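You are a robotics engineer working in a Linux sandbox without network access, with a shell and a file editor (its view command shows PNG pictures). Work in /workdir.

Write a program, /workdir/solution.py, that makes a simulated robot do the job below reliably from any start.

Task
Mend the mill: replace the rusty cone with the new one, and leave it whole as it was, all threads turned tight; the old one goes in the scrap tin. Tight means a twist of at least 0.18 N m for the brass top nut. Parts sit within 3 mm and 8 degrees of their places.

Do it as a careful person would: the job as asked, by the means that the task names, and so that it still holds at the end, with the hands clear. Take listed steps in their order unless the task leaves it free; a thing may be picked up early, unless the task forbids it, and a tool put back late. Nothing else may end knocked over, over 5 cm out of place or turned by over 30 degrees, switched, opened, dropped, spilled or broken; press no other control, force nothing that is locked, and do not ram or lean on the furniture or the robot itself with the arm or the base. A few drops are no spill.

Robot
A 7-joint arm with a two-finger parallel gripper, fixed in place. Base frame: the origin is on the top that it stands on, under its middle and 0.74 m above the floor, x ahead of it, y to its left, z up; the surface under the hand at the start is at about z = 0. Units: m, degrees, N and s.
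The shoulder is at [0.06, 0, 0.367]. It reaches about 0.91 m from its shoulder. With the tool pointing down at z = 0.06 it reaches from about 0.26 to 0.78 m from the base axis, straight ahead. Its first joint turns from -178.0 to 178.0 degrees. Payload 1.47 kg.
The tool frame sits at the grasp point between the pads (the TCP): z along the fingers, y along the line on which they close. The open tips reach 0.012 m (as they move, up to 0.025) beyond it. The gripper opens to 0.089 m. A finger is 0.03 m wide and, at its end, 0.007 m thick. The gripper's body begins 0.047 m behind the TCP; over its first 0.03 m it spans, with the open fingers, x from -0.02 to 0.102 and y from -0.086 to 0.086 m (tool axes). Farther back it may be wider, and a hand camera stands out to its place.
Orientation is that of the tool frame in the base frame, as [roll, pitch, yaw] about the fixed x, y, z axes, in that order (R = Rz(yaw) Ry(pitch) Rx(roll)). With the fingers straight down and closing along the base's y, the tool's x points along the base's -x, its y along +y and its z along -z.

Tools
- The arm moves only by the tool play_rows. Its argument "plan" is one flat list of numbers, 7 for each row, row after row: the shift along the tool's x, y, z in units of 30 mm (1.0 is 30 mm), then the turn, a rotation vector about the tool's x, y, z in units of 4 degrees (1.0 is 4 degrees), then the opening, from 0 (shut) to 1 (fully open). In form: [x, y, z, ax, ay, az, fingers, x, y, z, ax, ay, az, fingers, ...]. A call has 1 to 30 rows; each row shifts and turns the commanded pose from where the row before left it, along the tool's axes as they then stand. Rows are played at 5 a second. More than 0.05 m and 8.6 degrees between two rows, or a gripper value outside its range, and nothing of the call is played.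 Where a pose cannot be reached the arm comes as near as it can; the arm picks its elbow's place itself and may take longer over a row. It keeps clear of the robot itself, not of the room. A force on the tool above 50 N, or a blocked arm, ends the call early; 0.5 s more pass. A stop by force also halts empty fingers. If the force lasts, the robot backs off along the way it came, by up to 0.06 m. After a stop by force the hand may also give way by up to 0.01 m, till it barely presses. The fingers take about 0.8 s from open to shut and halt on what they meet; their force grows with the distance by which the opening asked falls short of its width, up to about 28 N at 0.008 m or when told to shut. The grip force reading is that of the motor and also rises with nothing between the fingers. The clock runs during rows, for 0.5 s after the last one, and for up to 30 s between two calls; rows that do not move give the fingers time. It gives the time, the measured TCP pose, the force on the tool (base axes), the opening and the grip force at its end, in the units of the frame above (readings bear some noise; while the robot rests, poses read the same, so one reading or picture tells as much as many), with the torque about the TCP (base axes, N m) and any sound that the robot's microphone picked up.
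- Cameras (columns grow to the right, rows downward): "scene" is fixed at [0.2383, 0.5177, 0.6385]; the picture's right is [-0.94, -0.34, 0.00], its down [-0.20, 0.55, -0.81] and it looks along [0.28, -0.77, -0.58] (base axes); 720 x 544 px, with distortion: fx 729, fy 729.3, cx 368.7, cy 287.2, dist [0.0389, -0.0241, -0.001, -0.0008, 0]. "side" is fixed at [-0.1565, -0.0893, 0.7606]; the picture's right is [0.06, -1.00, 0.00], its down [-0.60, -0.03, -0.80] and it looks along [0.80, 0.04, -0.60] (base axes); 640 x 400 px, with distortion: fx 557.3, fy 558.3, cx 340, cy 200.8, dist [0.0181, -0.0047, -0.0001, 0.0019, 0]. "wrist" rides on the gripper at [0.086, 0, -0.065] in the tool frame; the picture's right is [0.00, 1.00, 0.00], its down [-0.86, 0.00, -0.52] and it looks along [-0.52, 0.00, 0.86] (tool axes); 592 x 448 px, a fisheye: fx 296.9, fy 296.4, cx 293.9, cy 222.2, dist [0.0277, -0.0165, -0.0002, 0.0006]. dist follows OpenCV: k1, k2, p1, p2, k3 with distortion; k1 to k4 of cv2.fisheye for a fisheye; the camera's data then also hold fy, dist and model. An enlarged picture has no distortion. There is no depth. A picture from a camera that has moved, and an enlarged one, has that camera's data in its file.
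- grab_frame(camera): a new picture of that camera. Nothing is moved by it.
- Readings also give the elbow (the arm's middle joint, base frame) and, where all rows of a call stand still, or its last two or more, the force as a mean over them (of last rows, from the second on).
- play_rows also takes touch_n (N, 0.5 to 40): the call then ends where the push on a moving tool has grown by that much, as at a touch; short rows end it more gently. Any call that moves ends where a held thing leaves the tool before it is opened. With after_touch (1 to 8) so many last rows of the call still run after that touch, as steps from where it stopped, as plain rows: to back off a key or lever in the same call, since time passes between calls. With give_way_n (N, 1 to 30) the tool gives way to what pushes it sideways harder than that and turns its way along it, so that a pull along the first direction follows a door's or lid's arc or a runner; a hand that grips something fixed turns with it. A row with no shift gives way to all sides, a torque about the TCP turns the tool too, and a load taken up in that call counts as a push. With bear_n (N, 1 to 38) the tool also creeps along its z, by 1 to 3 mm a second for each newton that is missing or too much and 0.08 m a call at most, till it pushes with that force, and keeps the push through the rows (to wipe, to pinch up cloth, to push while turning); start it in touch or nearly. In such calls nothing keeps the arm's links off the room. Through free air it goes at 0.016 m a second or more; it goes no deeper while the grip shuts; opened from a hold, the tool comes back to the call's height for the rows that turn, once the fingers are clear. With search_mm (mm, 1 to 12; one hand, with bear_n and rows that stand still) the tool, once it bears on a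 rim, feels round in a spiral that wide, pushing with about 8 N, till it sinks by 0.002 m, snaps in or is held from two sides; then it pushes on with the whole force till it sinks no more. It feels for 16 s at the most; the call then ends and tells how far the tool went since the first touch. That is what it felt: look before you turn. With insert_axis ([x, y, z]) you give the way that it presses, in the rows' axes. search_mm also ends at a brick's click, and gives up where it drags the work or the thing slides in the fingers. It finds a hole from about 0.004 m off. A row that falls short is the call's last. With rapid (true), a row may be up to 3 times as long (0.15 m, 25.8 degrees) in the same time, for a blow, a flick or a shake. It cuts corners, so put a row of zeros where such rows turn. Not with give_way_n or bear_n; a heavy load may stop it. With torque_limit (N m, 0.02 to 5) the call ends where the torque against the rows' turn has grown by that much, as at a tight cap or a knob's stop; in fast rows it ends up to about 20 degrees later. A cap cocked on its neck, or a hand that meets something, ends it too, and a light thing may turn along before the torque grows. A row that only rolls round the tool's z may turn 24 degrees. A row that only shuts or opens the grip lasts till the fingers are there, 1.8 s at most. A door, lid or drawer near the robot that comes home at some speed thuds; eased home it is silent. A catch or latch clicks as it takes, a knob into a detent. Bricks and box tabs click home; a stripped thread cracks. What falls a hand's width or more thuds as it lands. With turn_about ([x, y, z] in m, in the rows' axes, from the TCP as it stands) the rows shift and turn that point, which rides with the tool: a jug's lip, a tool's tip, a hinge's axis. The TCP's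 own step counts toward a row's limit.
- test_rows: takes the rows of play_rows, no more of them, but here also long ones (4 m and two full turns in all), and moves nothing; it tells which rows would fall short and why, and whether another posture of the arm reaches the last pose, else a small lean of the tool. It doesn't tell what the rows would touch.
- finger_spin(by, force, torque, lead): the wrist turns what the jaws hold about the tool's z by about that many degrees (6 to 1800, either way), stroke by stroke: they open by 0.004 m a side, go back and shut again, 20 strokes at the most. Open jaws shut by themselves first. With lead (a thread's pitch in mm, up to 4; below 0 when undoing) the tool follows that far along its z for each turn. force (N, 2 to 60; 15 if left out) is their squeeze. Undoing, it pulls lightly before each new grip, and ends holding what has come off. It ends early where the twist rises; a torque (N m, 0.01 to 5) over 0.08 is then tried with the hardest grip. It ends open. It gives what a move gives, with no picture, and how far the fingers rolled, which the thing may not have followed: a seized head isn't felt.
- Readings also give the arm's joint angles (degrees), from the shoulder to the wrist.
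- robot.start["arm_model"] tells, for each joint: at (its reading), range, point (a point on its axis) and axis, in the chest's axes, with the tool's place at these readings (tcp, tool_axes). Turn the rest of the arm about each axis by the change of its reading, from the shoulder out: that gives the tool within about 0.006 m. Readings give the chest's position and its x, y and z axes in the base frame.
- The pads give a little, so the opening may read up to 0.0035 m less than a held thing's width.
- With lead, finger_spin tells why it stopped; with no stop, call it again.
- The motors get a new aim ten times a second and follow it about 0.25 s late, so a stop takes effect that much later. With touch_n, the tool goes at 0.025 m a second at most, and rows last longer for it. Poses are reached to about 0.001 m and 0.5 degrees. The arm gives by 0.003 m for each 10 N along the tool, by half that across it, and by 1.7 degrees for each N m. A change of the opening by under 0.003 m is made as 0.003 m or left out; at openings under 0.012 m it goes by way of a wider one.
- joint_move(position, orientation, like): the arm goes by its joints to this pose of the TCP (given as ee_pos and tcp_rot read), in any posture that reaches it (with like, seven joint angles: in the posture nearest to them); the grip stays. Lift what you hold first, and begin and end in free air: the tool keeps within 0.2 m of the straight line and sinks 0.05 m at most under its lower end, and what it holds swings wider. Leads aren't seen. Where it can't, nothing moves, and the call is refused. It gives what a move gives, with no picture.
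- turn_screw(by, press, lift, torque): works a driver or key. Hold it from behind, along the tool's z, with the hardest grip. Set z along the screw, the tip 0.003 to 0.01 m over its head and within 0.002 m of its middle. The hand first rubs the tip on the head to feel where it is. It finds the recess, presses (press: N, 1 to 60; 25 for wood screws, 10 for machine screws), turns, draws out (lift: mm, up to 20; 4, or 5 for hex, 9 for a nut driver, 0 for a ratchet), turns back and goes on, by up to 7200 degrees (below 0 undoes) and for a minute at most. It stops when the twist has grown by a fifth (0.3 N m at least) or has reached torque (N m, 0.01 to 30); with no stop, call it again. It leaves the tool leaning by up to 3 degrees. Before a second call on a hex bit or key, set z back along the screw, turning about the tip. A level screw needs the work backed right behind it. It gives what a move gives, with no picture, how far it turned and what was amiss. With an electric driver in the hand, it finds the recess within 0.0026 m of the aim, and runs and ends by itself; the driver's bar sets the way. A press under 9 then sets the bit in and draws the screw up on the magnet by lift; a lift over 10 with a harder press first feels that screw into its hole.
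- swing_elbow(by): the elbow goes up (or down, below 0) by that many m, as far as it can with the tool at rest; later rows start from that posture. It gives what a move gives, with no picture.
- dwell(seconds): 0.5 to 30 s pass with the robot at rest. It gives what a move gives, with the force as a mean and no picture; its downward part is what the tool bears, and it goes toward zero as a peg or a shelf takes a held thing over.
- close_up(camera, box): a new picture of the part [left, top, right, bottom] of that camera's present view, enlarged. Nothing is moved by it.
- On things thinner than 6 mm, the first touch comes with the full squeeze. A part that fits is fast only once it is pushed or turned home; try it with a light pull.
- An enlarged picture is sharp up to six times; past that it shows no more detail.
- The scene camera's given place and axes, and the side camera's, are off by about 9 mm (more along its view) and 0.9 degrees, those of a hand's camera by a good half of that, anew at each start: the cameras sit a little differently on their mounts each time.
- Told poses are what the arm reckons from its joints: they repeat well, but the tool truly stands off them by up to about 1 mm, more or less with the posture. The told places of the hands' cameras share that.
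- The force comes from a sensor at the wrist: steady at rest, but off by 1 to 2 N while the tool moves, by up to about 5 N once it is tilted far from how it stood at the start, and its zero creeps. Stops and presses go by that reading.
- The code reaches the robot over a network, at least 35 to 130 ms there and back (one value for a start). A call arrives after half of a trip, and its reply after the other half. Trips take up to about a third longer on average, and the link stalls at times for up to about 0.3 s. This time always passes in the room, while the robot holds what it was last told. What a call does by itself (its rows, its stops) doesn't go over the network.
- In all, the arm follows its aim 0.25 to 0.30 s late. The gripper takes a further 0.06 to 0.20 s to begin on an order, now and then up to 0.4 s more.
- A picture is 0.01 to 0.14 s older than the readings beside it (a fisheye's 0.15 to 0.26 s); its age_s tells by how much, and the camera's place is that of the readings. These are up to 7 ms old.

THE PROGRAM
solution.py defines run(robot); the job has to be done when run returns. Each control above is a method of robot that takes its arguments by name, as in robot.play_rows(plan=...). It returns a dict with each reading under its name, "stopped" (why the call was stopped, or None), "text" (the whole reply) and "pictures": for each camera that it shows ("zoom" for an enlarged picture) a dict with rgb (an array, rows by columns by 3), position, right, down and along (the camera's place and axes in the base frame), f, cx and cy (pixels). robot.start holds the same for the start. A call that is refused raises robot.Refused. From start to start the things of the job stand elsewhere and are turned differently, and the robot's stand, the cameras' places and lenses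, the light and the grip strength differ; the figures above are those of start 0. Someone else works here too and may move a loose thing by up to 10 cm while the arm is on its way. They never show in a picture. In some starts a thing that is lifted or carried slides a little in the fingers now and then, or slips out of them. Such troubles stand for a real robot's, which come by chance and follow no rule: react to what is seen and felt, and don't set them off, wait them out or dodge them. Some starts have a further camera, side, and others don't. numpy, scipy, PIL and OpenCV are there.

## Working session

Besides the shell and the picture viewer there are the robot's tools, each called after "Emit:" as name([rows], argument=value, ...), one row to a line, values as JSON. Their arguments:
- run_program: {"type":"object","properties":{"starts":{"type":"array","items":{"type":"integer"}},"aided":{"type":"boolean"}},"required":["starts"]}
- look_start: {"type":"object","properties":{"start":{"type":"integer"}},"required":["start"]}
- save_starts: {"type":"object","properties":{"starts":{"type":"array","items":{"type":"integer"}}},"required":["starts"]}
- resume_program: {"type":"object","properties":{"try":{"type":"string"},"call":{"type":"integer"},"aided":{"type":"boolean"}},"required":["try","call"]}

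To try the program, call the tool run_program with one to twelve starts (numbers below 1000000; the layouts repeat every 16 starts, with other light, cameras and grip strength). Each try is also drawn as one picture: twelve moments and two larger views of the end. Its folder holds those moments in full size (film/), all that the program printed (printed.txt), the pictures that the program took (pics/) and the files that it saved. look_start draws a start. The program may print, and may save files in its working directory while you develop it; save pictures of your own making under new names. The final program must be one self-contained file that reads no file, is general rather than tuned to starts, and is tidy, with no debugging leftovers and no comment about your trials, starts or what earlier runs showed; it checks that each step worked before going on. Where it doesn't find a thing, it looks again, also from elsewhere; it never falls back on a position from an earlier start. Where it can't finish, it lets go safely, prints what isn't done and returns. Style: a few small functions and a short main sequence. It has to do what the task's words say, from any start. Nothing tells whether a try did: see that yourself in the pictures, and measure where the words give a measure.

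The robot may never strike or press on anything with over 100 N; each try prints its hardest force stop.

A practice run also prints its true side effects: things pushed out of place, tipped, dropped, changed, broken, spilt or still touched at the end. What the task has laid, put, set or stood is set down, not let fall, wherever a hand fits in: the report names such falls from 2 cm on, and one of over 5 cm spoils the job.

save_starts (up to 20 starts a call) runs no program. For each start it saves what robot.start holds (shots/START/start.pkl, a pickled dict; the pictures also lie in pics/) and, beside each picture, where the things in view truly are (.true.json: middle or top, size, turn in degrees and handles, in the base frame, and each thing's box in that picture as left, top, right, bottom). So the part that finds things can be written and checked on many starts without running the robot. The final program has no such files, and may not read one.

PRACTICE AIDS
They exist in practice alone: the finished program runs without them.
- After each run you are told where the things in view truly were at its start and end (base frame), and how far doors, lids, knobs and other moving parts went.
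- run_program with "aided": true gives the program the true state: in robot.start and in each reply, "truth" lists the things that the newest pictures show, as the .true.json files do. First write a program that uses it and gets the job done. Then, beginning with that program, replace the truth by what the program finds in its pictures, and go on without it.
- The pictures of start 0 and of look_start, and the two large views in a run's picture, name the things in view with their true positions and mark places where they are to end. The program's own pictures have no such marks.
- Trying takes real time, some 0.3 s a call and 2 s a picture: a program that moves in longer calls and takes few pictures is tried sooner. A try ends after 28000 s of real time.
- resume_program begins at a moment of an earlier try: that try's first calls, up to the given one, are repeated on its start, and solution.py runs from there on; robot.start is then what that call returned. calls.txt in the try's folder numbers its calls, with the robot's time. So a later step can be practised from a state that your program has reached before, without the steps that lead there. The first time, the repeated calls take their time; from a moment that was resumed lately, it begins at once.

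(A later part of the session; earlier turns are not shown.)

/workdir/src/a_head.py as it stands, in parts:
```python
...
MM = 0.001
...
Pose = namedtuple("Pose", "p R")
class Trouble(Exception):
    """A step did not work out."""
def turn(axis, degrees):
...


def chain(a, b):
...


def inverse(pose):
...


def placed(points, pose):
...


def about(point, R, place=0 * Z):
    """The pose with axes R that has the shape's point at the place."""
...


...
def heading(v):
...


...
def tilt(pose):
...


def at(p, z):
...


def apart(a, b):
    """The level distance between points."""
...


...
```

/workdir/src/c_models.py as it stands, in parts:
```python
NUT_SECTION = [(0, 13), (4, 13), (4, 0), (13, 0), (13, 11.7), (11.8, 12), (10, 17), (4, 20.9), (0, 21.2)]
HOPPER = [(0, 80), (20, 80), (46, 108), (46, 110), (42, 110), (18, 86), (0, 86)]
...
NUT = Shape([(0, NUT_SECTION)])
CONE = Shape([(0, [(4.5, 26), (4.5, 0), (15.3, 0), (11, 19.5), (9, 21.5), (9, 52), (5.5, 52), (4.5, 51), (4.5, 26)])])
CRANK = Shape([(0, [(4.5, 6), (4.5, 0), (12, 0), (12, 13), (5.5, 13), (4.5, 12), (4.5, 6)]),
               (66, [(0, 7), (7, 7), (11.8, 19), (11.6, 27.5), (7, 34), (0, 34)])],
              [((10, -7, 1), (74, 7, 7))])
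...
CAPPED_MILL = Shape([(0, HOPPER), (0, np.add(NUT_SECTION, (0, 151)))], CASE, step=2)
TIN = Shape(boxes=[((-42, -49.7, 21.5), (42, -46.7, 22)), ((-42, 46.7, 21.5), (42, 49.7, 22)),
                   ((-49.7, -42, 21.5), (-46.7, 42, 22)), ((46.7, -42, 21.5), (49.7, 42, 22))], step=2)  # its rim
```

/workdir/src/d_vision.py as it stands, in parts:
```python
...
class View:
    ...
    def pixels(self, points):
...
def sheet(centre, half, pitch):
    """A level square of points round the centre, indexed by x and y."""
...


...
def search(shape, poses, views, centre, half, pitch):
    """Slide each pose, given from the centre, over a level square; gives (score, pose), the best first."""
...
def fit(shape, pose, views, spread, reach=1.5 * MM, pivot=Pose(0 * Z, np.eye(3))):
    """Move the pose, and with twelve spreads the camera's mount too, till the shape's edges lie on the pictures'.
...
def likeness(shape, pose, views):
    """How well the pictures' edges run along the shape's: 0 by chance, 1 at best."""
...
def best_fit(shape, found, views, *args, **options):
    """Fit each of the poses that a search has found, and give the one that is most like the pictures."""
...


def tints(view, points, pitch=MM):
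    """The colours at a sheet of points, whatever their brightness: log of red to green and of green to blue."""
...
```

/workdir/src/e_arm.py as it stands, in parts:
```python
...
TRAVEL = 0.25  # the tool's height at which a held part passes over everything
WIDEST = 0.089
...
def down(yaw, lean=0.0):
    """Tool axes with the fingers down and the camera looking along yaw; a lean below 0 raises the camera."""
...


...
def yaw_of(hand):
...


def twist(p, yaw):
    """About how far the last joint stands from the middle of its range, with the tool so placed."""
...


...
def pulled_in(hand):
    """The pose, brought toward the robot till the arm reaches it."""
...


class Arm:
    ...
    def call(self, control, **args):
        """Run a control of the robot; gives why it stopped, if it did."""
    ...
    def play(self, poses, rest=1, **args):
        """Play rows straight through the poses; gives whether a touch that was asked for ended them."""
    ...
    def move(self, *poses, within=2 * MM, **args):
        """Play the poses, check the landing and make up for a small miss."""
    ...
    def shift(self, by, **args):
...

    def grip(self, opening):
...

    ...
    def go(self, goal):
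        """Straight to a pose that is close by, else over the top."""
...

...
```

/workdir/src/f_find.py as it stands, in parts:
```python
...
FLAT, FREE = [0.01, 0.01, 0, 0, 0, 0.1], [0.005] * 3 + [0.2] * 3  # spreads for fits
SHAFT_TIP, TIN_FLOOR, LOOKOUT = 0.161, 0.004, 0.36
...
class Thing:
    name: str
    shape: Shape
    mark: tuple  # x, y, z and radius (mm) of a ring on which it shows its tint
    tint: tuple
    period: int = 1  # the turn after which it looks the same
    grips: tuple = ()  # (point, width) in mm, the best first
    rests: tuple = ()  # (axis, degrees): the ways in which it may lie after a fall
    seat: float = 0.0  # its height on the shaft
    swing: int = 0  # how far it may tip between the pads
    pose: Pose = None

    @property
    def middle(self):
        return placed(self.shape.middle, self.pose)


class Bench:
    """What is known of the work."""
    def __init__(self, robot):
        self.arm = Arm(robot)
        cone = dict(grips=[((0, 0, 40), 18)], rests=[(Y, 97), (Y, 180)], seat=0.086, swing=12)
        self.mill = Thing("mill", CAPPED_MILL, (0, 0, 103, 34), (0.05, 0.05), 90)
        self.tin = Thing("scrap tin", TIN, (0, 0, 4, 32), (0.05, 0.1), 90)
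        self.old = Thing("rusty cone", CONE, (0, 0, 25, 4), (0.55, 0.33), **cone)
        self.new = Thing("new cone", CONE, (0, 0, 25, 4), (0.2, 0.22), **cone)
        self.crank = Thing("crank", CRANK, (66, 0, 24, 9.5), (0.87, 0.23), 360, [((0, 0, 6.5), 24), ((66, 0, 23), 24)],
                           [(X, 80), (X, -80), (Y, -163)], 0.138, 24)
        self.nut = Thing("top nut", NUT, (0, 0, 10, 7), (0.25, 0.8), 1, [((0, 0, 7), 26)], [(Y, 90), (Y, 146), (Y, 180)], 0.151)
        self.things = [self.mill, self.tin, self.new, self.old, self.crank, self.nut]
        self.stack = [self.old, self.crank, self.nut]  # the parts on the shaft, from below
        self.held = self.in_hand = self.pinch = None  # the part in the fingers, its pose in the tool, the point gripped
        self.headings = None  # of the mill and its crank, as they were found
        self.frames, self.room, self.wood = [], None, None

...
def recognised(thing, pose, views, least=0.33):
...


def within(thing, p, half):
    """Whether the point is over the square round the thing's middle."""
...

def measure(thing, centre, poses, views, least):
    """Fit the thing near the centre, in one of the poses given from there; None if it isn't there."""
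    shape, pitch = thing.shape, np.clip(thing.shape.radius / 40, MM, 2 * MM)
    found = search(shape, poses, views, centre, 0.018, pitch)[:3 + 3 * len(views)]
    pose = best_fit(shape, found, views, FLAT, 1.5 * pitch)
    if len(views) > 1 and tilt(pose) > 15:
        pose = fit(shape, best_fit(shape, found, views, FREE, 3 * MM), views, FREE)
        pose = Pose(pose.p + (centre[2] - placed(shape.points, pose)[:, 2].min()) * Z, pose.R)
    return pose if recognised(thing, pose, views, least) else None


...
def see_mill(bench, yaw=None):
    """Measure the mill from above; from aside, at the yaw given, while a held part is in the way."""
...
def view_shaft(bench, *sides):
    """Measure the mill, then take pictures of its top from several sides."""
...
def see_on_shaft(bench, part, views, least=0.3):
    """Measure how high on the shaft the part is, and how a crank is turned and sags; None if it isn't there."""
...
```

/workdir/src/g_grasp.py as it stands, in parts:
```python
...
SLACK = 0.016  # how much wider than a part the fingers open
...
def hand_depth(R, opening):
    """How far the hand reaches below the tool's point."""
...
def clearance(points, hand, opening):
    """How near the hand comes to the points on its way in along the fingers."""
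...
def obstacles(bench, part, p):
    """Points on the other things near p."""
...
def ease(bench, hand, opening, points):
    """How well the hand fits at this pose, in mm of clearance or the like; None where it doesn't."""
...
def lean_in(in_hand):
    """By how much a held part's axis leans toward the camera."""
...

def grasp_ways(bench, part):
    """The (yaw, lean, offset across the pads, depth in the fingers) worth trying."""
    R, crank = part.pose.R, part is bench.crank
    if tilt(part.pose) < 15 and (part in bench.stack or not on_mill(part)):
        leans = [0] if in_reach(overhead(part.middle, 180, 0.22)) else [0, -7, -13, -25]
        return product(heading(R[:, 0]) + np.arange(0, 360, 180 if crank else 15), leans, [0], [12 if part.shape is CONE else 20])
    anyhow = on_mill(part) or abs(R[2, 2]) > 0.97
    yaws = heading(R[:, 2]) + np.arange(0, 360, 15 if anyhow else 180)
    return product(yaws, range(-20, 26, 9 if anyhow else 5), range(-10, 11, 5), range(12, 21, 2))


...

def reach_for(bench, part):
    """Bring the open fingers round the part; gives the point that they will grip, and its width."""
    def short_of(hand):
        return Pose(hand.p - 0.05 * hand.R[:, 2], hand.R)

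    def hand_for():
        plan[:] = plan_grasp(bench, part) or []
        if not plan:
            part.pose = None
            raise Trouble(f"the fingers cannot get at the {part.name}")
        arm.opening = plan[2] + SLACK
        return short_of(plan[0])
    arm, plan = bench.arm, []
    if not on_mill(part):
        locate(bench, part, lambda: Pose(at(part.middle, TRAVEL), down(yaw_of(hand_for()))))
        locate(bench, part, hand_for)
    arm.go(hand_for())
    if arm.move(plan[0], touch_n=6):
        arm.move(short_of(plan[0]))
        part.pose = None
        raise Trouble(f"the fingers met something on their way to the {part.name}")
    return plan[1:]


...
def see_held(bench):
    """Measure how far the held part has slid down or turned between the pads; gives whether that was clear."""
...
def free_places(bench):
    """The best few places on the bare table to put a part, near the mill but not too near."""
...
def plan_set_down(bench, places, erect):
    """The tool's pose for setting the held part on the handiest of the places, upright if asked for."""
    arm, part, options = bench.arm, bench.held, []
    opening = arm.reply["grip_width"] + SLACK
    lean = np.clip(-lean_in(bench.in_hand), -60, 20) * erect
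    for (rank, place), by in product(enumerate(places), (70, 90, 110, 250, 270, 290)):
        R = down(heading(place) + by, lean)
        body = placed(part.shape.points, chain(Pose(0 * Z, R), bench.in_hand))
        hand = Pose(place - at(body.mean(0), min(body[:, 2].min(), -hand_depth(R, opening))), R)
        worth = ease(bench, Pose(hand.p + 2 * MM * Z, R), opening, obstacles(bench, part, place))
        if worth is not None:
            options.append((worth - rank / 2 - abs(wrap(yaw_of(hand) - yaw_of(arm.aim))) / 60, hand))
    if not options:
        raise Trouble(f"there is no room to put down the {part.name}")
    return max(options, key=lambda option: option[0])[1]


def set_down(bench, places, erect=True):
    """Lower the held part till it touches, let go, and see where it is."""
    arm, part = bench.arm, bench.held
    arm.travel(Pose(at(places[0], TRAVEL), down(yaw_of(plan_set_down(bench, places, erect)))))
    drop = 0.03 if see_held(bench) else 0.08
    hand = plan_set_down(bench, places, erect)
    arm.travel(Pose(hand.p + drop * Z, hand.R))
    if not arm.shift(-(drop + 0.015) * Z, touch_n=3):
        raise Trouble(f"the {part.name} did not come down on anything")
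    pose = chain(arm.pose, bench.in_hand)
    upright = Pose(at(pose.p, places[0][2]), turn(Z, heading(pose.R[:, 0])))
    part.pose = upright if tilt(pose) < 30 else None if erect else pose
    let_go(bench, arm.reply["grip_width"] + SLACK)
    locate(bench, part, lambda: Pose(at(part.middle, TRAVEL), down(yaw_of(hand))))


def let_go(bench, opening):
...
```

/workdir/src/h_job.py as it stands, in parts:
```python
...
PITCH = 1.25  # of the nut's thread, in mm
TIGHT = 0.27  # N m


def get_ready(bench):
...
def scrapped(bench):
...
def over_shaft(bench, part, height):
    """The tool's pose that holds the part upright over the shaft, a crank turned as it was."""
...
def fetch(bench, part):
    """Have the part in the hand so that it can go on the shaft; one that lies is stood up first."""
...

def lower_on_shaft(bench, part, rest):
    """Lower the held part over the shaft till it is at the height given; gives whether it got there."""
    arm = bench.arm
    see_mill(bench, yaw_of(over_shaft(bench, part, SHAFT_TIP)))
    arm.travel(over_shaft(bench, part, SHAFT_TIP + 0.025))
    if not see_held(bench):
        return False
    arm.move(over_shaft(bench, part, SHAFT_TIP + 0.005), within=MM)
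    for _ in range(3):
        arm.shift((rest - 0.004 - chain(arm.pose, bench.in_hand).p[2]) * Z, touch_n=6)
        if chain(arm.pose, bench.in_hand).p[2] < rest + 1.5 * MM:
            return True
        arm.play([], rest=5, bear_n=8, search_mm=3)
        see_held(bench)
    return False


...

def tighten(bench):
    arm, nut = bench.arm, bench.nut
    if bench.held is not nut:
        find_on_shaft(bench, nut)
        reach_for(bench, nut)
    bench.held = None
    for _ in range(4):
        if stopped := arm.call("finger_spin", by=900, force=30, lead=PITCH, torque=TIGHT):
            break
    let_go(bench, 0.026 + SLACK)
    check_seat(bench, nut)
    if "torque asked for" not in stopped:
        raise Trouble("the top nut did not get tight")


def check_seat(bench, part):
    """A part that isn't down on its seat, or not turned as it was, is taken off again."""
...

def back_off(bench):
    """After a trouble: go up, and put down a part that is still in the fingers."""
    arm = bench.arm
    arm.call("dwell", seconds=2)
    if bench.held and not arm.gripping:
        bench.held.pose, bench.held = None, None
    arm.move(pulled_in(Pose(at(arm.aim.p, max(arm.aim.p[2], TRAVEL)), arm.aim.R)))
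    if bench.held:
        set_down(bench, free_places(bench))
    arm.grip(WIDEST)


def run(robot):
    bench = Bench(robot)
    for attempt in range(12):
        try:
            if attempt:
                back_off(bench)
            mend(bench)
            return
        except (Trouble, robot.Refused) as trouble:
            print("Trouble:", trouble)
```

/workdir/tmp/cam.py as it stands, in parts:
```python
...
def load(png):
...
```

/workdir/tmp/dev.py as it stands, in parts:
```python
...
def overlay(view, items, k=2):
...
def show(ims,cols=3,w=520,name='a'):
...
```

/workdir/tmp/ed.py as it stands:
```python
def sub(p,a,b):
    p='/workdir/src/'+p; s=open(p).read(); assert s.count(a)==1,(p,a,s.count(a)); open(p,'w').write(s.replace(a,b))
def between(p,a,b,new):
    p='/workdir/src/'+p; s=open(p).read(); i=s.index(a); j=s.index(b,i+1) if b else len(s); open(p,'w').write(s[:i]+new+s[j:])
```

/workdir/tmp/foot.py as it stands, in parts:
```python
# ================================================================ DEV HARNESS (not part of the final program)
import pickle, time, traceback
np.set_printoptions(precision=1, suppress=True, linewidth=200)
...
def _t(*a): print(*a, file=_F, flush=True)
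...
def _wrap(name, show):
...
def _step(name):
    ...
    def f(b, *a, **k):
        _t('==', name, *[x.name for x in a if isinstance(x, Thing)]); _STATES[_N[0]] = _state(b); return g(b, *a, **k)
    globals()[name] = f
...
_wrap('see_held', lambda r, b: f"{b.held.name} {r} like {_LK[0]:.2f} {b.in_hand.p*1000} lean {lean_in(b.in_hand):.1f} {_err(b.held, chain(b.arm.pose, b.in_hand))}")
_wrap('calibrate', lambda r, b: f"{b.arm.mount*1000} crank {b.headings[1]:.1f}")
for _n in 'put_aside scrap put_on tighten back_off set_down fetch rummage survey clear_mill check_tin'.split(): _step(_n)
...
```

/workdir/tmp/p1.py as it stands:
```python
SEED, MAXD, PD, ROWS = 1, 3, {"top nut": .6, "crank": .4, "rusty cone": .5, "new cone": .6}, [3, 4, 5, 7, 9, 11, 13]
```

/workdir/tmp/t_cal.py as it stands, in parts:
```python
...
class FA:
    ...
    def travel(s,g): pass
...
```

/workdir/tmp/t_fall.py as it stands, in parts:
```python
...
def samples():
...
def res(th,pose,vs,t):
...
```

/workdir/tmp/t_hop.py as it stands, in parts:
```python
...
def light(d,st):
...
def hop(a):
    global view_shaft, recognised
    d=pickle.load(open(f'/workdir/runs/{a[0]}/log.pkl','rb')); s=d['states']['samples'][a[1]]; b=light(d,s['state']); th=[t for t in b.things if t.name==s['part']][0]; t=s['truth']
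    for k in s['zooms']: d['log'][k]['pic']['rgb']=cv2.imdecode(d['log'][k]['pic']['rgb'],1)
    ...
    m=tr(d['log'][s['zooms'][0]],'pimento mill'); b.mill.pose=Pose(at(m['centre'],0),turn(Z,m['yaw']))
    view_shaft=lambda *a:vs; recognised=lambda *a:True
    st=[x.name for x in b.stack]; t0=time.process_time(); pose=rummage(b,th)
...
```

View /workdir/tmp/a.png

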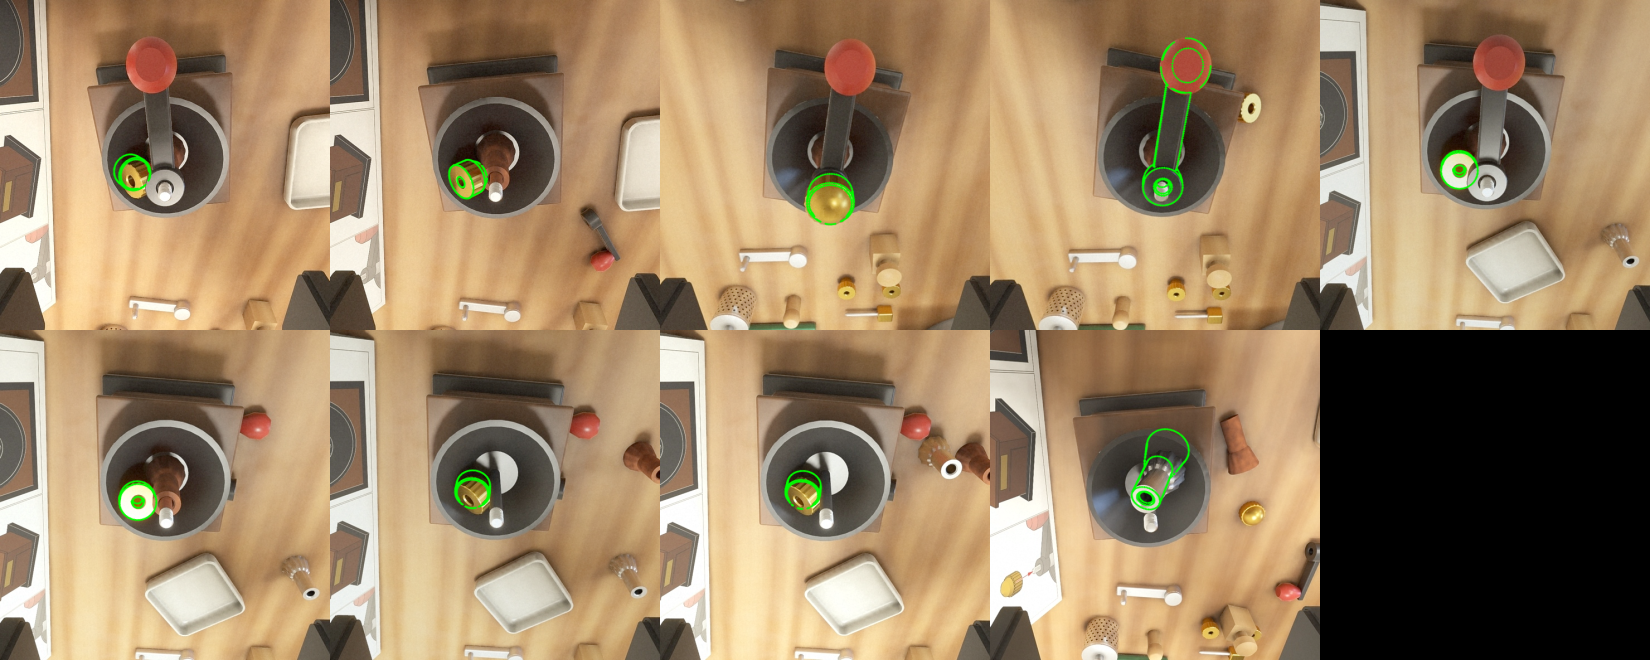

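```bash
cd /workdir && cat > tmp/t_hop2.py <<'E'
exec(open('/workdir/tmp/t_hop.py').read().split("def hop")[0])
def hop(a):
    d=pickle.load(open(f'/workdir/runs/{a[0]}/log.pkl','rb')); s=d['states']['samples'][a[1]]; b=light(d,s['state']); th=[t for t in b.things if t.name==s['part']][0]; t=s['truth']
    if t['tilt']<10: return
    for k in s['zooms']: d['log'][k]['pic']['rgb']=cv2.imdecode(d['log'][k]['pic']['rgb'],1)
    vs=[V(d['log'][k],d['mount']) for k in s['zooms']]
    m=tr(d['log'][s['zooms'][0]],'pimento mill'); axis=at(m['centre'],0); c=np.array(t['centre'])
    out=[]; t0=time.process_time()
    for lean in range(0,181,15):
        poses=[about(th.shape.middle,turn(Z,yaw)@turn(Y,lean),dz*MM*Z) for yaw in np.linspace(0,360,int(24*np.sin(np.radians(lean)))+1,endpoint=False) for dz in (-4,-2,0,2,4)]
        f=search(th.shape,poses,vs,c+[.002,-.002,.001],.006,MM)
        pose=best_fit(th.shape,f[:3],vs,FREE,2*MM); pose=fit(th.shape,pose,vs,FREE)
        out.append(f"{lean}:{f[0][0]:.2f}/{likeness(th.shape,pose,vs):.2f}t{tilt(pose):.0f}e{np.linalg.norm(placed(th.shape.middle,pose)-c)*1e3:.0f}")
    print(a[:2],th.name,t['tilt'],*out,'%.0fs'%(time.process_time()-t0),flush=True)
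Pool(2).map(hop,[a for a in samples() if a[2]],1)
E
python3 tmp/t_hop2.py
```

```text
('016_start14', 2) top nut 134 0:0.52/0.38t3e6 15:0.49/0.26t20e4 30:0.52/0.42t30e9 45:0.57/0.57t41e10 60:0.51/0.57t44e10 75:0.49/0.40t70e9 90:0.47/0.37t91e8 105:0.52/0.39t107e8 120:0.47/0.38t118e8 135:0.59/0.54t135e0 150:0.48/0.51t141e2 165:0.52/0.43t166e5 180:0.47/0.37t171e5 7s
('016_start14', 0) top nut 134 0:0.45/0.38t4e9 15:0.47/0.40t10e9 30:0.49/0.36t25e10 45:0.50/0.49t42e10 60:0.43/0.45t48e8 75:0.46/0.38t68e10 90:0.44/0.38t91e9 105:0.47/0.37t101e10 120:0.47/0.36t119e9 135:0.55/0.52t136e1 150:0.44/0.48t141e2 165:0.50/0.42t166e4 180:0.43/0.42t168e4 7s
('016_start4', 0) top nut 166 0:0.48/0.37t8e4 15:0.53/0.41t15e5 30:0.57/0.46t31e5 45:0.54/0.48t43e5 60:0.44/0.39t57e6 75:0.45/0.42t70e6 90:0.45/0.40t89e5 105:0.52/0.34t107e6 120:0.45/0.40t120e8 135:0.53/0.44t137e6 150:0.57/0.54t157e2 165:0.62/0.56t169e1 180:0.49/0.56t170e1 7s
('016_start4', 2) top nut 167 0:0.52/0.44t6e5 15:0.55/0.43t21e5 30:0.59/0.47t25e6 45:0.56/0.53t41e6 60:0.49/0.49t58e7 75:0.44/0.40t74e6 90:0.48/0.37t89e7 105:0.50/0.42t106e6 120:0.51/0.49t128e8 135:0.63/0.57t137e7 150:0.66/0.51t156e3 165:0.70/0.61t169e1 180:0.61/0.60t170e1 7s
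('016_start4', 4) top nut 134 0:0.56/0.45t5e4 15:0.58/0.48t15e6 30:0.55/0.47t30e5 45:0.56/0.48t45e6 60:0.52/0.40t59e4 75:0.49/0.44t75e7 90:0.47/0.39t94e3 105:0.49/0.35t104e6 120:0.48/0.43t124e2 135:0.60/0.61t134e1 150:0.55/0.45t147e3 165:0.56/0.50t162e5 180:0.46/0.42t177e8 7s
('016_start4', 6) top nut 134 0:0.58/0.42t8e5 15:0.59/0.49t16e6 30:0.57/0.46t31e5 45:0.57/0.42t51e5 60:0.55/0.44t61e5 75:0.52/0.39t76e5 90:0.49/0.40t92e3 105:0.50/0.40t105e4 120:0.48/0.44t123e3 135:0.62/0.59t134e1 150:0.56/0.47t159e5 165:0.57/0.50t162e5 180:0.44/0.42t172e7 7s
('016_start8', 3) new cone 18 0:0.44/0.42t2e8 15:0.49/0.62t18e1 30:0.54/0.53t28e8 45:0.25/0.19t46e3 60:0.24/0.20t62e9 75:0.26/0.16t75e8 90:0.19/0.15t91e8 105:0.24/0.17t105e5 120:0.21/0.19t120e11 135:0.28/0.24t136e4 150:0.26/0.23t151e2 165:0.26/0.20t165e7 180:0.24/0.17t179e4 9s
```

```bash
cd /workdir && python3 - <<'E'
exec(open('/workdir/tmp/ed.py').read())
between('f_find.py','def rummage(bench, part):','def survey','''def rests_on_mill(bench, part, pose):
    """Whether the part, so placed, just touches the hopper or the lid and is not run through by the shaft."""
    points = placed(part.shape.points, chain(inverse(bench.mill.pose), pose)) / MM
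    floor = np.interp(apart(points, 0 * Z), [2, 2.1, 18, 42, 46, 46.1], [161, 86, 86, 110, 110, 80])
    return abs(np.min(points[:, 2] - floor * (abs(points[:, :2]).max(1) < 53))) < 3.5


def tinted_place(part, views, axis):
    """Where over the mill all the pictures show the part's tint."""
    space = np.array([sheet(at(axis, z), 0.09, 2 * MM) for z in np.arange(0.085, 0.18, 2 * MM)])
    match = sum(np.array([np.linalg.norm(tints(view, level) - part.tint, axis=-1) < 0.27 for level in space], float) for view in views)
    return space.reshape(-1, 3)[ndimage.gaussian_filter(match, 3).argmax()]


def rummage(bench, part):
    """Look for a fallen part on the mill: back on the shaft, or lying any way in the hopper."""
    views = view_shaft(bench, 150, 270, 50)
    if pose := see_on_shaft(bench, part, views, least=0.45):
        bench.stack.append(part)
        return pose
    if part.shape is CONE:
        centre, rises, half, pitch = at(bench.mill.pose.p, 0.1), range(0, 30, 3), 0.04, 1.5 * MM
    else:
        centre, rises, half, pitch = tinted_place(part, views, bench.mill.pose.p), range(-6, 7, 3), 0.007, MM
    turns = [turn(Z, yaw) @ turn(Y, lean) @ turn(Z, roll) for lean in range(0, 181, 15) for roll in range(0, part.period, 15)
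             for yaw in np.linspace(0, 360, int(24 * np.sin(np.radians(lean))) + 1, endpoint=False)]
    poses = [about(np.array(part.mark[:3]) * MM, R, rise * MM * Z) for R, rise in product(turns, rises)]
    poses = [pose for pose in poses if placed(part.shape.middle, pose)[2] + centre[2] > 0.085]
    found = (pose for _, pose in search(part.shape, poses, views, centre, half, pitch) if rests_on_mill(bench, part, pose))
    poses = [fit(part.shape, fit(part.shape, pose, views, FREE, 3 * MM), views, FREE) for pose in islice(found, 12)]
    poses = [pose for pose in poses if rests_on_mill(bench, part, pose) and recognised(part, pose, views, 0.4)]
    return max(poses, key=lambda pose: likeness(part.shape, pose, views), default=None)


''')
E
sed -i 's/; recognised=lambda \*a:True//; s/global view_shaft, recognised/global view_shaft/' tmp/t_hop.py; python3 tmp/t_hop.py
```

```text
016_start14 0 top nut ['rusty cone', 'crank'] true [ 16.  14. 107.] t 134 | like 0.53 err [-1. -0.  1.] t136  6s
016_start3 0 top nut ['rusty cone', 'crank'] true [  0.   0. 169.] t 0 | like 0.66 err [0. 0. 0.] t0 shaft 0s
016_start14 2 top nut ['rusty cone'] true [ 16.  14. 108.] t 134 | like 0.55 err [-0.  0.  0.] t135  6s
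016_start4 0 top nut ['rusty cone', 'crank'] true [ 19.  13. 106.] t 166 | like 0.57 err [-0.  1.  0.] t168  6s
016_start3 1 crank ['rusty cone'] true [ -7. -34. 152.] t 7 | like 0.61 err [ 1.  1. -1.] t7 shaft 8s
016_start4 2 top nut ['rusty cone'] true [ 19.  13. 106.] t 167 | like 0.61 err [0. 1. 1.] t169  6s
016_start4 4 top nut [] true [ 12.   9. 102.] t 134 | like 0.60 err [-0.  1. -0.] t134  6s
016_start4 6 top nut [] true [ 12.   9. 102.] t 134 | like 0.60 err [-0.  1.  0.] t134  6s
016_start8 3 new cone [] true [ -3. -13. 124.] t 18 | like 0.49 err [ 1. -4.  0.] t18  16s
```

```bash
cd /workdir && cat > tmp/t_hop3.py <<'E'
exec(open('/workdir/tmp/t_hop.py').read().split("def hop")[0])
def hop(a):
    d=pickle.load(open(f'/workdir/runs/{a[0]}/log.pkl','rb')); s=d['states']['samples'][a[1]]; b=light(d,s['state']); th=[t for t in b.things if t.name==s['part']][0]; t=s['truth']
    for k in s['zooms']: d['log'][k]['pic']['rgb']=cv2.imdecode(d['log'][k]['pic']['rgb'],1)
    vs=[V(d['log'][k],d['mount']) for k in s['zooms']]
    m=tr(d['log'][s['zooms'][0]],'pimento mill'); axis=at(m['centre'],0); c=np.array(t['centre']);b.mill.pose=Pose(axis,turn(Z,m['yaw']))
    out=[]
    for part in b.nut,b.crank:
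        space = np.array([sheet(at(axis, z), 0.09, 2 * MM) for z in np.arange(0.085, 0.18, 2 * MM)])
        match = sum(np.array([np.linalg.norm(tints(view, level) - part.tint, axis=-1) < 0.27 for level in space], float) for view in vs)
        g=ndimage.gaussian_filter(match,3); tt=[x for x in (tr(d['log'][k],{'top nut':'brass top nut','crank':'mill crank'}[part.name]) for k in s['zooms']) if x]
        out.append(f"{part.name} {g.max():.2f} {((space.reshape(-1,3)[g.argmax()]-axis)*1e3).round()} truez {tt and tt[0]['centre'][2]}")
    print(a[:2],*out,flush=True)
    if th.shape is CONE:
        poses=[about(th.shape.middle,turn(Z,yaw)@turn(Y,18)) for yaw in range(0,360,10)]
        pose=best_fit(th.shape,search(th.shape,poses,vs,c,.003,MM)[:3],vs,FREE)
        points = placed(th.shape.points, chain(inverse(b.mill.pose), pose)) / MM
        floor = np.interp(apart(points, 0 * Z), [2, 2.1, 18, 42, 46, 46.1], [161, 86, 86, 110, 110, 80])
        print(res(th,pose,vs,t),np.min(points[:,2]-floor),apart(points,0*Z).min())
Pool(2).map(hop,[a for a in samples() if a[2]],1)
E
python3 tmp/t_hop3.py
```

```text
('016_start14', 2) top nut 2.14 [ 20.  18. 103.] truez 0.108 crank 0.70 [ 90. -90. 127.] truez 0.013
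('016_start14', 0) top nut 1.96 [20. 20. 99.] truez 0.107 crank 2.54 [ 16. -66. 149.] truez 0.152
('016_start3', 0) top nut 2.66 [  2.   2. 163.] truez 0.169 crank 2.58 [-12. -66. 149.] truez 0.152
('016_start3', 1) top nut 0.79 [-90.  -8.  85.] truez 0.011 crank 2.58 [-12. -66. 149.] truez 0.152
('016_start4', 0) top nut 1.49 [ 18.  16. 109.] truez 0.106 crank 2.46 [  0. -66. 151.] truez 0.152
('016_start4', 2) top nut 1.50 [ 20.  16. 111.] truez 0.106 crank 0.71 [-90. -18.  85.] truez 0.013
('016_start4', 4) top nut 1.95 [16. 14. 95.] truez 0.102 crank 0.68 [-90. -18.  85.] truez 0.013
('016_start4', 6) top nut 1.98 [16. 14. 97.] truez 0.102 crank 0.68 [-90. -18.  91.] truez 0.013
('016_start8', 3) top nut 0.67 [-90.  14.  99.] truez 0.011 crank 0.45 [-90.  30. 179.] truez 0.012
like 0.64 err [-1.  0.  0.] t18 0.18756288434275348 2.729804652264698
```

```bash
cd /workdir && python3 - <<'E'
exec(open('/workdir/tmp/ed.py').read())
between('f_find.py','def tinted_place(','def survey','''def tinted_place(part, views, axis):
    """Where over the mill the pictures agree on the part's tint; None if nowhere."""
    space = np.array([sheet(at(axis, z), 0.09, 2 * MM) for z in np.arange(0.085, 0.18, 2 * MM)])
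    match = sum(np.array([np.linalg.norm(tints(view, level) - part.tint, axis=-1) < 0.27 for level in space], float) for view in views)
    match = ndimage.gaussian_filter(match, 3)
    return space.reshape(-1, 3)[match.argmax()] if match.max() > 1 else None


def rummage(bench, part):
    """Look for a fallen part on the mill: back on the shaft, or lying any way in the hopper."""
    views, axis = view_shaft(bench, 150, 270, 50), bench.mill.pose.p
    if pose := see_on_shaft(bench, part, views, least=0.45):
        bench.stack.append(part)
        return pose
    centre, half, pitch = (at(axis, 0.115), 0.04, 1.5 * MM) if part.shape is CONE else (tinted_place(part, views, axis), 0.007, MM)
    if centre is None:
        return None
    poses = [about(np.array(part.mark[:3]) * MM, turn(Z, yaw) @ turn(Y, lean) @ turn(Z, roll), rise * pitch * Z)
             for lean, roll, rise in product(range(0, 181, 15), range(0, part.period, 15), range(-9, 10, 3))
             for yaw in np.linspace(0, 360, int(24 * np.sin(np.radians(lean))) + 1, endpoint=False)]
    found = (pose for _, pose in search(part.shape, poses, views, centre, half, pitch) if rests_on_mill(bench, part, pose))
    poses = [refine(part.shape, pose, views) for pose in islice(found, 10)]
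    poses = [pose for pose in poses if rests_on_mill(bench, part, pose) and recognised(part, pose, views, 0.42)]
    return max(poses, key=lambda pose: likeness(part.shape, pose, views), default=None)


''')
sub('f_find.py','''def measure(thing''','''def refine(shape, pose, views):
    """The best fit near a rough pose, free in every way."""
    poses = [about(shape.middle, turn(X, a) @ turn(Y, b) @ pose.R, z * MM * Z) for a, b, z in product((-7, 0, 7), (-7, 0, 7), (-3, 0, 3))]
    return best_fit(shape, search(shape, poses, views, placed(shape.middle, pose), 0.006, MM)[:3], views, FREE)


def measure(thing''')
E
python3 tmp/t_hop.py
```

```text
016_start14 0 top nut ['rusty cone', 'crank'] true [ 16.  14. 107.] t 134 | like 0.51 err [-1. -0.  0.] t136  10s
016_start3 0 top nut ['rusty cone', 'crank'] true [  0.   0. 169.] t 0 | like 0.66 err [0. 0. 0.] t0 shaft 0s
016_start14 2 top nut ['rusty cone'] true [ 16.  14. 108.] t 134 | like 0.60 err [6. 2. 7.] t42  10s
016_start3 1 crank ['rusty cone'] true [ -7. -34. 152.] t 7 | like 0.61 err [ 1.  1. -1.] t7 shaft 8s
016_start4 0 top nut ['rusty cone', 'crank'] true [ 19.  13. 106.] t 166 | like 0.59 err [-1.  2.  2.] t157  10s
016_start4 2 top nut ['rusty cone'] true [ 19.  13. 106.] t 167 | like 0.63 err [-0. -0. 11.] t7  10s
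016_start4 4 top nut [] true [ 12.   9. 102.] t 134 | like 0.60 err [-0.  1. -0.] t134  10s
016_start4 6 top nut [] true [ 12.   9. 102.] t 134 | like 0.59 err [-0.  1.  0.] t135  10s
016_start8 3 new cone [] true [ -3. -13. 124.] t 18 | like 0.64 err [-1. -0.  0.] t18  15s
```

```bash
cd /workdir && python3 - <<'E'
exec(open('/workdir/tmp/ed.py').read())
between('f_find.py','def refine(','def measure','''def refine(shape, pose, views):
    """The best fit near a rough pose, free in every way."""
    poses = [about(shape.middle, turn(X, a) @ turn(Y, b) @ pose.R) for a, b in product(range(-8, 9, 4), repeat=2)]
    return best_fit(shape, search(shape, poses, views, placed(shape.middle, pose), shape.radius / 8, MM)[:2], views, FREE)


''')
E
python3 tmp/t_hop.py
```

```text
016_start14 0 top nut ['rusty cone', 'crank'] true [ 16.  14. 107.] t 134 | like 0.51 err [-1. -0.  0.] t136  9s
016_start14 2 top nut ['rusty cone'] true [ 16.  14. 108.] t 134 | like 0.59 err [6. 2. 7.] t43  9s
016_start3 0 top nut ['rusty cone', 'crank'] true [  0.   0. 169.] t 0 | like 0.66 err [0. 0. 0.] t0 shaft 0s
016_start3 1 crank ['rusty cone'] true [ -7. -34. 152.] t 7 | like 0.61 err [ 1.  1. -1.] t7 shaft 8s
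016_start4 0 top nut ['rusty cone', 'crank'] true [ 19.  13. 106.] t 166 | like 0.56 err [ 0.  1. -0.] t167  9s
016_start4 2 top nut ['rusty cone'] true [ 19.  13. 106.] t 167 | like 0.62 err [-1.  2.  1.] t159  9s
016_start4 4 top nut [] true [ 12.   9. 102.] t 134 | like 0.61 err [-1.  1.  0.] t134  9s
016_start4 6 top nut [] true [ 12.   9. 102.] t 134 | like 0.59 err [-0.  1. -0.] t136  10s
016_start8 3 new cone [] true [ -3. -13. 124.] t 18 | like 0.49 err [-3. -5.  3.] t28  14s
```

```bash
cd /workdir && cat > tmp/v2.py <<'E'
exec(open('/workdir/tmp/t_hop.py').read().split("def hop")[0])
a=('016_start14',2)
d=pickle.load(open(f'/workdir/runs/{a[0]}/log.pkl','rb')); s=d['states']['samples'][a[1]]; b=light(d,s['state']); th=b.nut; t=s['truth']
for k in s['zooms']: d['log'][k]['pic']['rgb']=cv2.imdecode(d['log'][k]['pic']['rgb'],1)
vs=[V(d['log'][k],d['mount']) for k in s['zooms']]
m=tr(d['log'][s['zooms'][0]],'pimento mill'); b.mill.pose=Pose(at(m['centre'],0),turn(Z,m['yaw'])); c=np.array(t['centre'])
view_shaft=lambda *a:vs
p1=rummage(b,th)
p2=refine(NUT,search(NUT,[about(NUT.middle,turn(Z,y)@turn(Y,134)) for y in range(0,360,10)],vs,c,.002,MM)[0][1],vs)
ims=[]
for items in [],[(NUT,p1)],[(NUT,p2)]:
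    for v in vs:
        u,w=(v.pixels(c)*3).astype(int); ims.append(overlay(v,items,3)[w-220:w+220,u-220:u+220])
print([likeness(NUT,p,[v]) for p in (p1,p2) for v in vs])
show(ims,3,330)
E
python3 tmp/v2.py
```

```text
[np.float64(0.45324671534562105), np.float64(0.5819262281360564), np.float64(0.7420330183540564), np.float64(0.3691209350460396), np.float64(0.596810449894917), np.float64(0.7075814161446216)]
```

View /workdir/tmp/a.png

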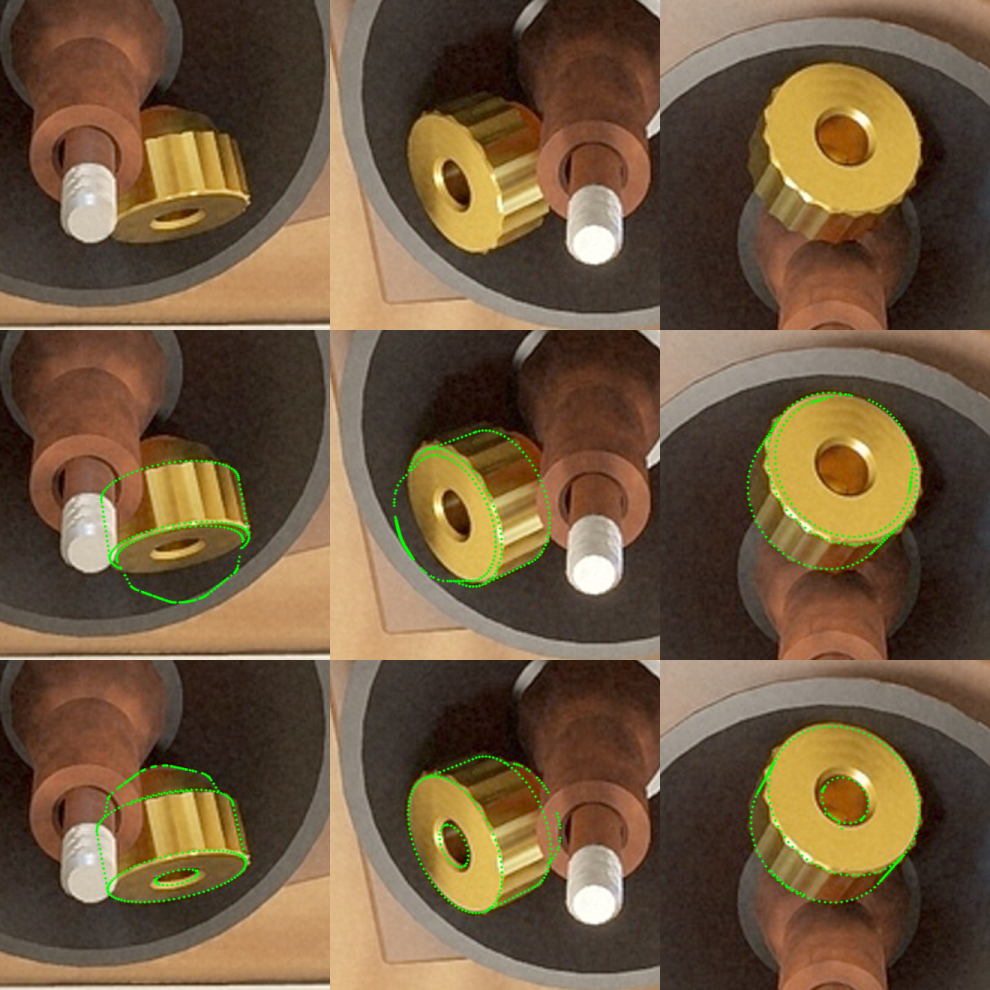

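```bash
cd /workdir && python3 - <<'E'
exec(open('/workdir/tmp/ed.py').read())
sub('c_models.py','[(0, 13), (4, 13), (4, 0), (13, 0), (13, 11.7), (11.8, 12), (10, 17), (4, 20.9), (0, 21.2)]','[(0, 13), (4, 13), (4, 0.9), (4.9, 0), (13, 0), (13, 11.7), (11.8, 12.6), (10, 17), (4, 20.9), (0, 21.2)]')
between('f_find.py','def refine(','def measure','''def refine(shape, pose, views):
    """The best fit near a rough pose, free in every way."""
    poses = [about(shape.middle, turn(X, a) @ turn(Y, b) @ pose.R, z * shape.radius / 10 * Z)
             for a, b, z in product((-7, 0, 7), (-7, 0, 7), (-1, 0, 1))]
    return best_fit(shape, search(shape, poses, views, placed(shape.middle, pose), shape.radius / 5, MM)[:3], views, FREE)


''')
E
python3 tmp/t_hop.py
```

```text
016_start14 2 top nut ['rusty cone'] true [ 16.  14. 108.] t 134 | like 0.61 err [6. 2. 6.] t46  10s
016_start3 0 top nut ['rusty cone', 'crank'] true [  0.   0. 169.] t 0 | like 0.68 err [0. 0. 0.] t0 shaft 0s
016_start14 0 top nut ['rusty cone', 'crank'] true [ 16.  14. 107.] t 134 | like 0.53 err [-1.  0.  1.] t134  10s
016_start3 1 crank ['rusty cone'] true [ -7. -34. 152.] t 7 | like 0.61 err [ 1.  1. -1.] t7 shaft 8s
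016_start4 0 top nut ['rusty cone', 'crank'] true [ 19.  13. 106.] t 166 | like 0.55 err [1. 2. 0.] t160  10s
016_start4 2 top nut ['rusty cone'] true [ 19.  13. 106.] t 167 | like 0.62 err [0. 1. 2.] t162  10s
016_start4 4 top nut [] true [ 12.   9. 102.] t 134 | like 0.63 err [-0.  1. -0.] t134  10s
016_start4 6 top nut [] true [ 12.   9. 102.] t 134 | like 0.64 err [-0.  1.  0.] t134  10s
016_start8 3 new cone [] true [ -3. -13. 124.] t 18 | like 0.65 err [-1. -0.  0.] t18  15s
```

```bash
cd /workdir && python3 - <<'E'
exec(open('/workdir/tmp/ed.py').read())
sub('f_find.py','''    grips: tuple = ()  # (point, width) in mm, the best first''','''    grips: tuple = ()  # (point, width, whether by its ends) in mm, the best first''')
between('f_find.py','        cone = dict(grips','        self.things =','''        cone = dict(grips=[((0, 0, 40), 18, False), ((0, 0, 26), 52, True)], rests=[(Y, 97), (Y, 180)], seat=0.086, swing=12)
        crank = dict(grips=[((0, 0, 6.5), 24, False), ((66, 0, 23), 24, False), ((0, 0, 6.5), 13, True), ((66, 0, 17), 33, True)],
                     rests=[(X, 80), (X, -80), (Y, -163)], seat=0.138, swing=24)
        nut = dict(grips=[((0, 0, 7), 26, False), ((0, 0, 10.5), 21, True)], rests=[(Y, 90), (Y, 146), (Y, 180)], seat=0.151)
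        self.mill = Thing("mill", CAPPED_MILL, (0, 0, 103, 34), (0.05, 0.05), 90)
        self.tin = Thing("scrap tin", TIN, (0, 0, 4, 32), (0.05, 0.1), 90)
        self.old = Thing("rusty cone", CONE, (0, 0, 25, 4), (0.55, 0.33), **cone)
        self.new = Thing("new cone", CONE, (0, 0, 25, 4), (0.2, 0.22), **cone)
        self.crank = Thing("crank", CRANK, (66, 0, 24, 9.5), (0.87, 0.23), 360, **crank)
        self.nut = Thing("top nut", NUT, (0, 0, 10, 7), (0.25, 0.8), **nut)
''')
between('g_grasp.py','def grasp_ways(','def reach_for','''def grasps(bench, part, plain):
    """Yield (cost, tool pose, point gripped, width): plain ones from straight above, or else all kinds."""
    pose, upright = part.pose, tilt(part.pose) < 15
    floor = TIN_FLOOR * within(bench.tin, part.middle, 0.045) + 1.5 * MM
    yaws = heading(pose.R[:, 0 if upright else 2]) + np.arange(0, 360, 180 if plain and part is bench.crank else 15)
    ways = [(0, 0, 12 if part.shape is CONE else 20)] if plain else list(product(range(-35, 36, 7), range(-10, 11, 5), range(12, 23, 2)))
    for (rank, (point, width, endwise)), yaw in product(enumerate(part.grips[:1] if plain else part.grips), yaws):
        point, width = np.array(point) * MM, width * MM
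        askew = abs(endwise - (down(yaw)[:, 1] @ pose.R[:, 2]) ** 2)
        for lean, side, depth in ways * bool(askew < 0.08):
            hand = about(np.array([side, 0, depth]) * MM, down(yaw, lean), placed(point, pose))
            if hand.p[2] - hand_depth(hand.R, width + SLACK) > floor:
                left = lean_in(chain(inverse(hand), pose))
                cost = abs(lean) / 5 if part is bench.old or endwise else max(left, -3 * left) / 2
                cost += depth + abs(side) + 50 * rank + 200 * askew + twist(hand.p, yaw) / 40
                yield cost - 15 * (part is bench.crank and hand.R[:, 0] @ pose.R[:, 0] > 0.9), hand, point, width


def plan_grasp(bench, part):
    """The best (tool pose, point gripped, width) to take the part by, as nearly along its axis as can be; or None."""
    points, own = obstacles(bench, part, part.pose.p), placed(part.shape.points, part.pose)
    best, choice = -np.inf, None
    for plain in [True] * bool(tilt(part.pose) < 15) + [False] * (part not in bench.stack):
        for cost, hand, point, width in sorted(grasps(bench, part, plain), key=lambda option: option[0]):
            if 20 - cost > best and clearance(own, hand, width + 3 * MM) > 0:
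                worth = ease(bench, hand, width + SLACK, points)
                if worth is not None and worth - cost > best:
                    best, choice = worth - cost, (hand, point, width)
        if choice:
            break
    return choice


''')
sub('g_grasp.py','''    lean = np.clip(-lean_in(bench.in_hand), -60, 20) * erect
''','''    lean = np.clip(-lean_in(bench.in_hand), -60, 20) * (erect and abs(bench.in_hand.R[1, 2]) < 0.5)
''')
sub('g_grasp.py','''    part.pose = upright if tilt(pose) < 30 else None if erect else pose
''','''    part.pose = upright if max(tilt(pose), tilt(part.pose)) < 15 else None
''')
between('h_job.py','def lower_on_shaft','def tighten','''def lower_on_shaft(bench, part, height):
    """Lower the held part over the shaft till it rests; gives whether it got below the height."""
    arm = bench.arm
    see_mill(bench, yaw_of(over_shaft(bench, part, SHAFT_TIP)))
    arm.travel(over_shaft(bench, part, SHAFT_TIP + 0.025))
    if not see_held(bench):
        return False
    arm.move(over_shaft(bench, part, SHAFT_TIP + 0.005), within=MM)
    for _ in range(3):
        arm.shift((height - 0.008 - chain(arm.pose, bench.in_hand).p[2]) * Z, touch_n=6)
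        if chain(arm.pose, bench.in_hand).p[2] < height:
            return True
        arm.play([], rest=5, bear_n=8, search_mm=3)
        see_held(bench)
    return False


def put_on(bench, part):
    """Put the part on the shaft, and see that it sits there. The nut stays between the fingers."""
    if part in bench.stack:
        return
    fetch(bench, part)
    if not lower_on_shaft(bench, part, SHAFT_TIP - MM if part is bench.nut else part.seat + 4 * MM):
        raise Trouble(f"the {part.name} did not go on the shaft")
    bench.stack.append(part)
    if part is not bench.nut:
        let_go(bench, bench.arm.reply["grip_width"] + SLACK)
        check_seat(bench, part)


''')
between('h_job.py','def back_off',None,'''def back_off(bench):
    """After a trouble: go up, and put down a part that is still in the fingers."""
    arm = bench.arm
    arm.call("dwell", seconds=2)
    if bench.held and not arm.gripping:
        bench.held.pose, bench.held = None, None
    arm.move(pulled_in(Pose(at(arm.aim.p, max(arm.aim.p[2], TRAVEL)), arm.aim.R)))
    if bench.held:
        set_down(bench, free_places(bench))
    arm.grip(WIDEST)


def lay_down(bench):
    """The last resort for a held part: lower it right here till it touches, and let go."""
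    if bench.held:
        bench.held.pose = None
        bench.arm.play([Pose(at(bench.arm.aim.p, 0.01), bench.arm.aim.R)], touch_n=3)
        let_go(bench, bench.arm.reply["grip_width"] + SLACK)
        back_off(bench)


def works(step, bench):
    try:
        step(bench)
    except (Trouble, bench.arm.robot.Refused) as trouble:
        print("Trouble:", trouble)
        return False
    return True


def run(robot):
    bench = Bench(robot)
    for _ in range(ATTEMPTS):
        if works(mend, bench):
            return
        any(works(step, bench) for step in (back_off, back_off, lay_down))
    print("Not done: the mill is not confirmed whole and tight. On its shaft:", [part.name for part in bench.stack],
          "The rusty cone is", "in" if scrapped(bench) else "not in", "the tin.")
''')
sub('h_job.py','TIGHT = 0.27  # N m\n','TIGHT = 0.27  # N m\nATTEMPTS = 10\n')
E
python3 - <<'E'
p='/workdir/tmp/foot.py'; s=open(p).read()
s=s.replace("_t('==', name, *[x.name for x in a if isinstance(x, Thing)])","_t('==', name, *[x.name for x in a if isinstance(x, Thing)], f'cpu{time.process_time():.0f} mb{resource.getrusage(0).ru_maxrss//1024}')").replace("import pickle,","import resource, pickle,")
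s=s.replace("_wrap('calibrate'","""_wrap('plan_grasp', lambda r, b, th: f"{th.name} t{tilt(th.pose):.0f} " + (r and f"y{yaw_of(r[0]):.0f} l{-np.degrees(np.arcsin(r[0].R[2,0])):.0f} pt{r[1]*1000} w{r[2]*1000:.0f} at{placed(placed(r[1], th.pose), inverse(r[0]))*1000}" or 'None'))
_wrap('calibrate'""")
open(p,'w').write(s)
E
echo 'SEED, MAXD, PD, ROWS = 2, 2, {"top nut": .45, "crank": .5, "rusty cone": .3, "new cone": .7}, [4, 5, 7, 9, 11, 13, 16]' > tmp/p1.py
python3 build.py tmp/foot.py tmp/drop.py tmp/p1.py
```

```text
1238 lines
```

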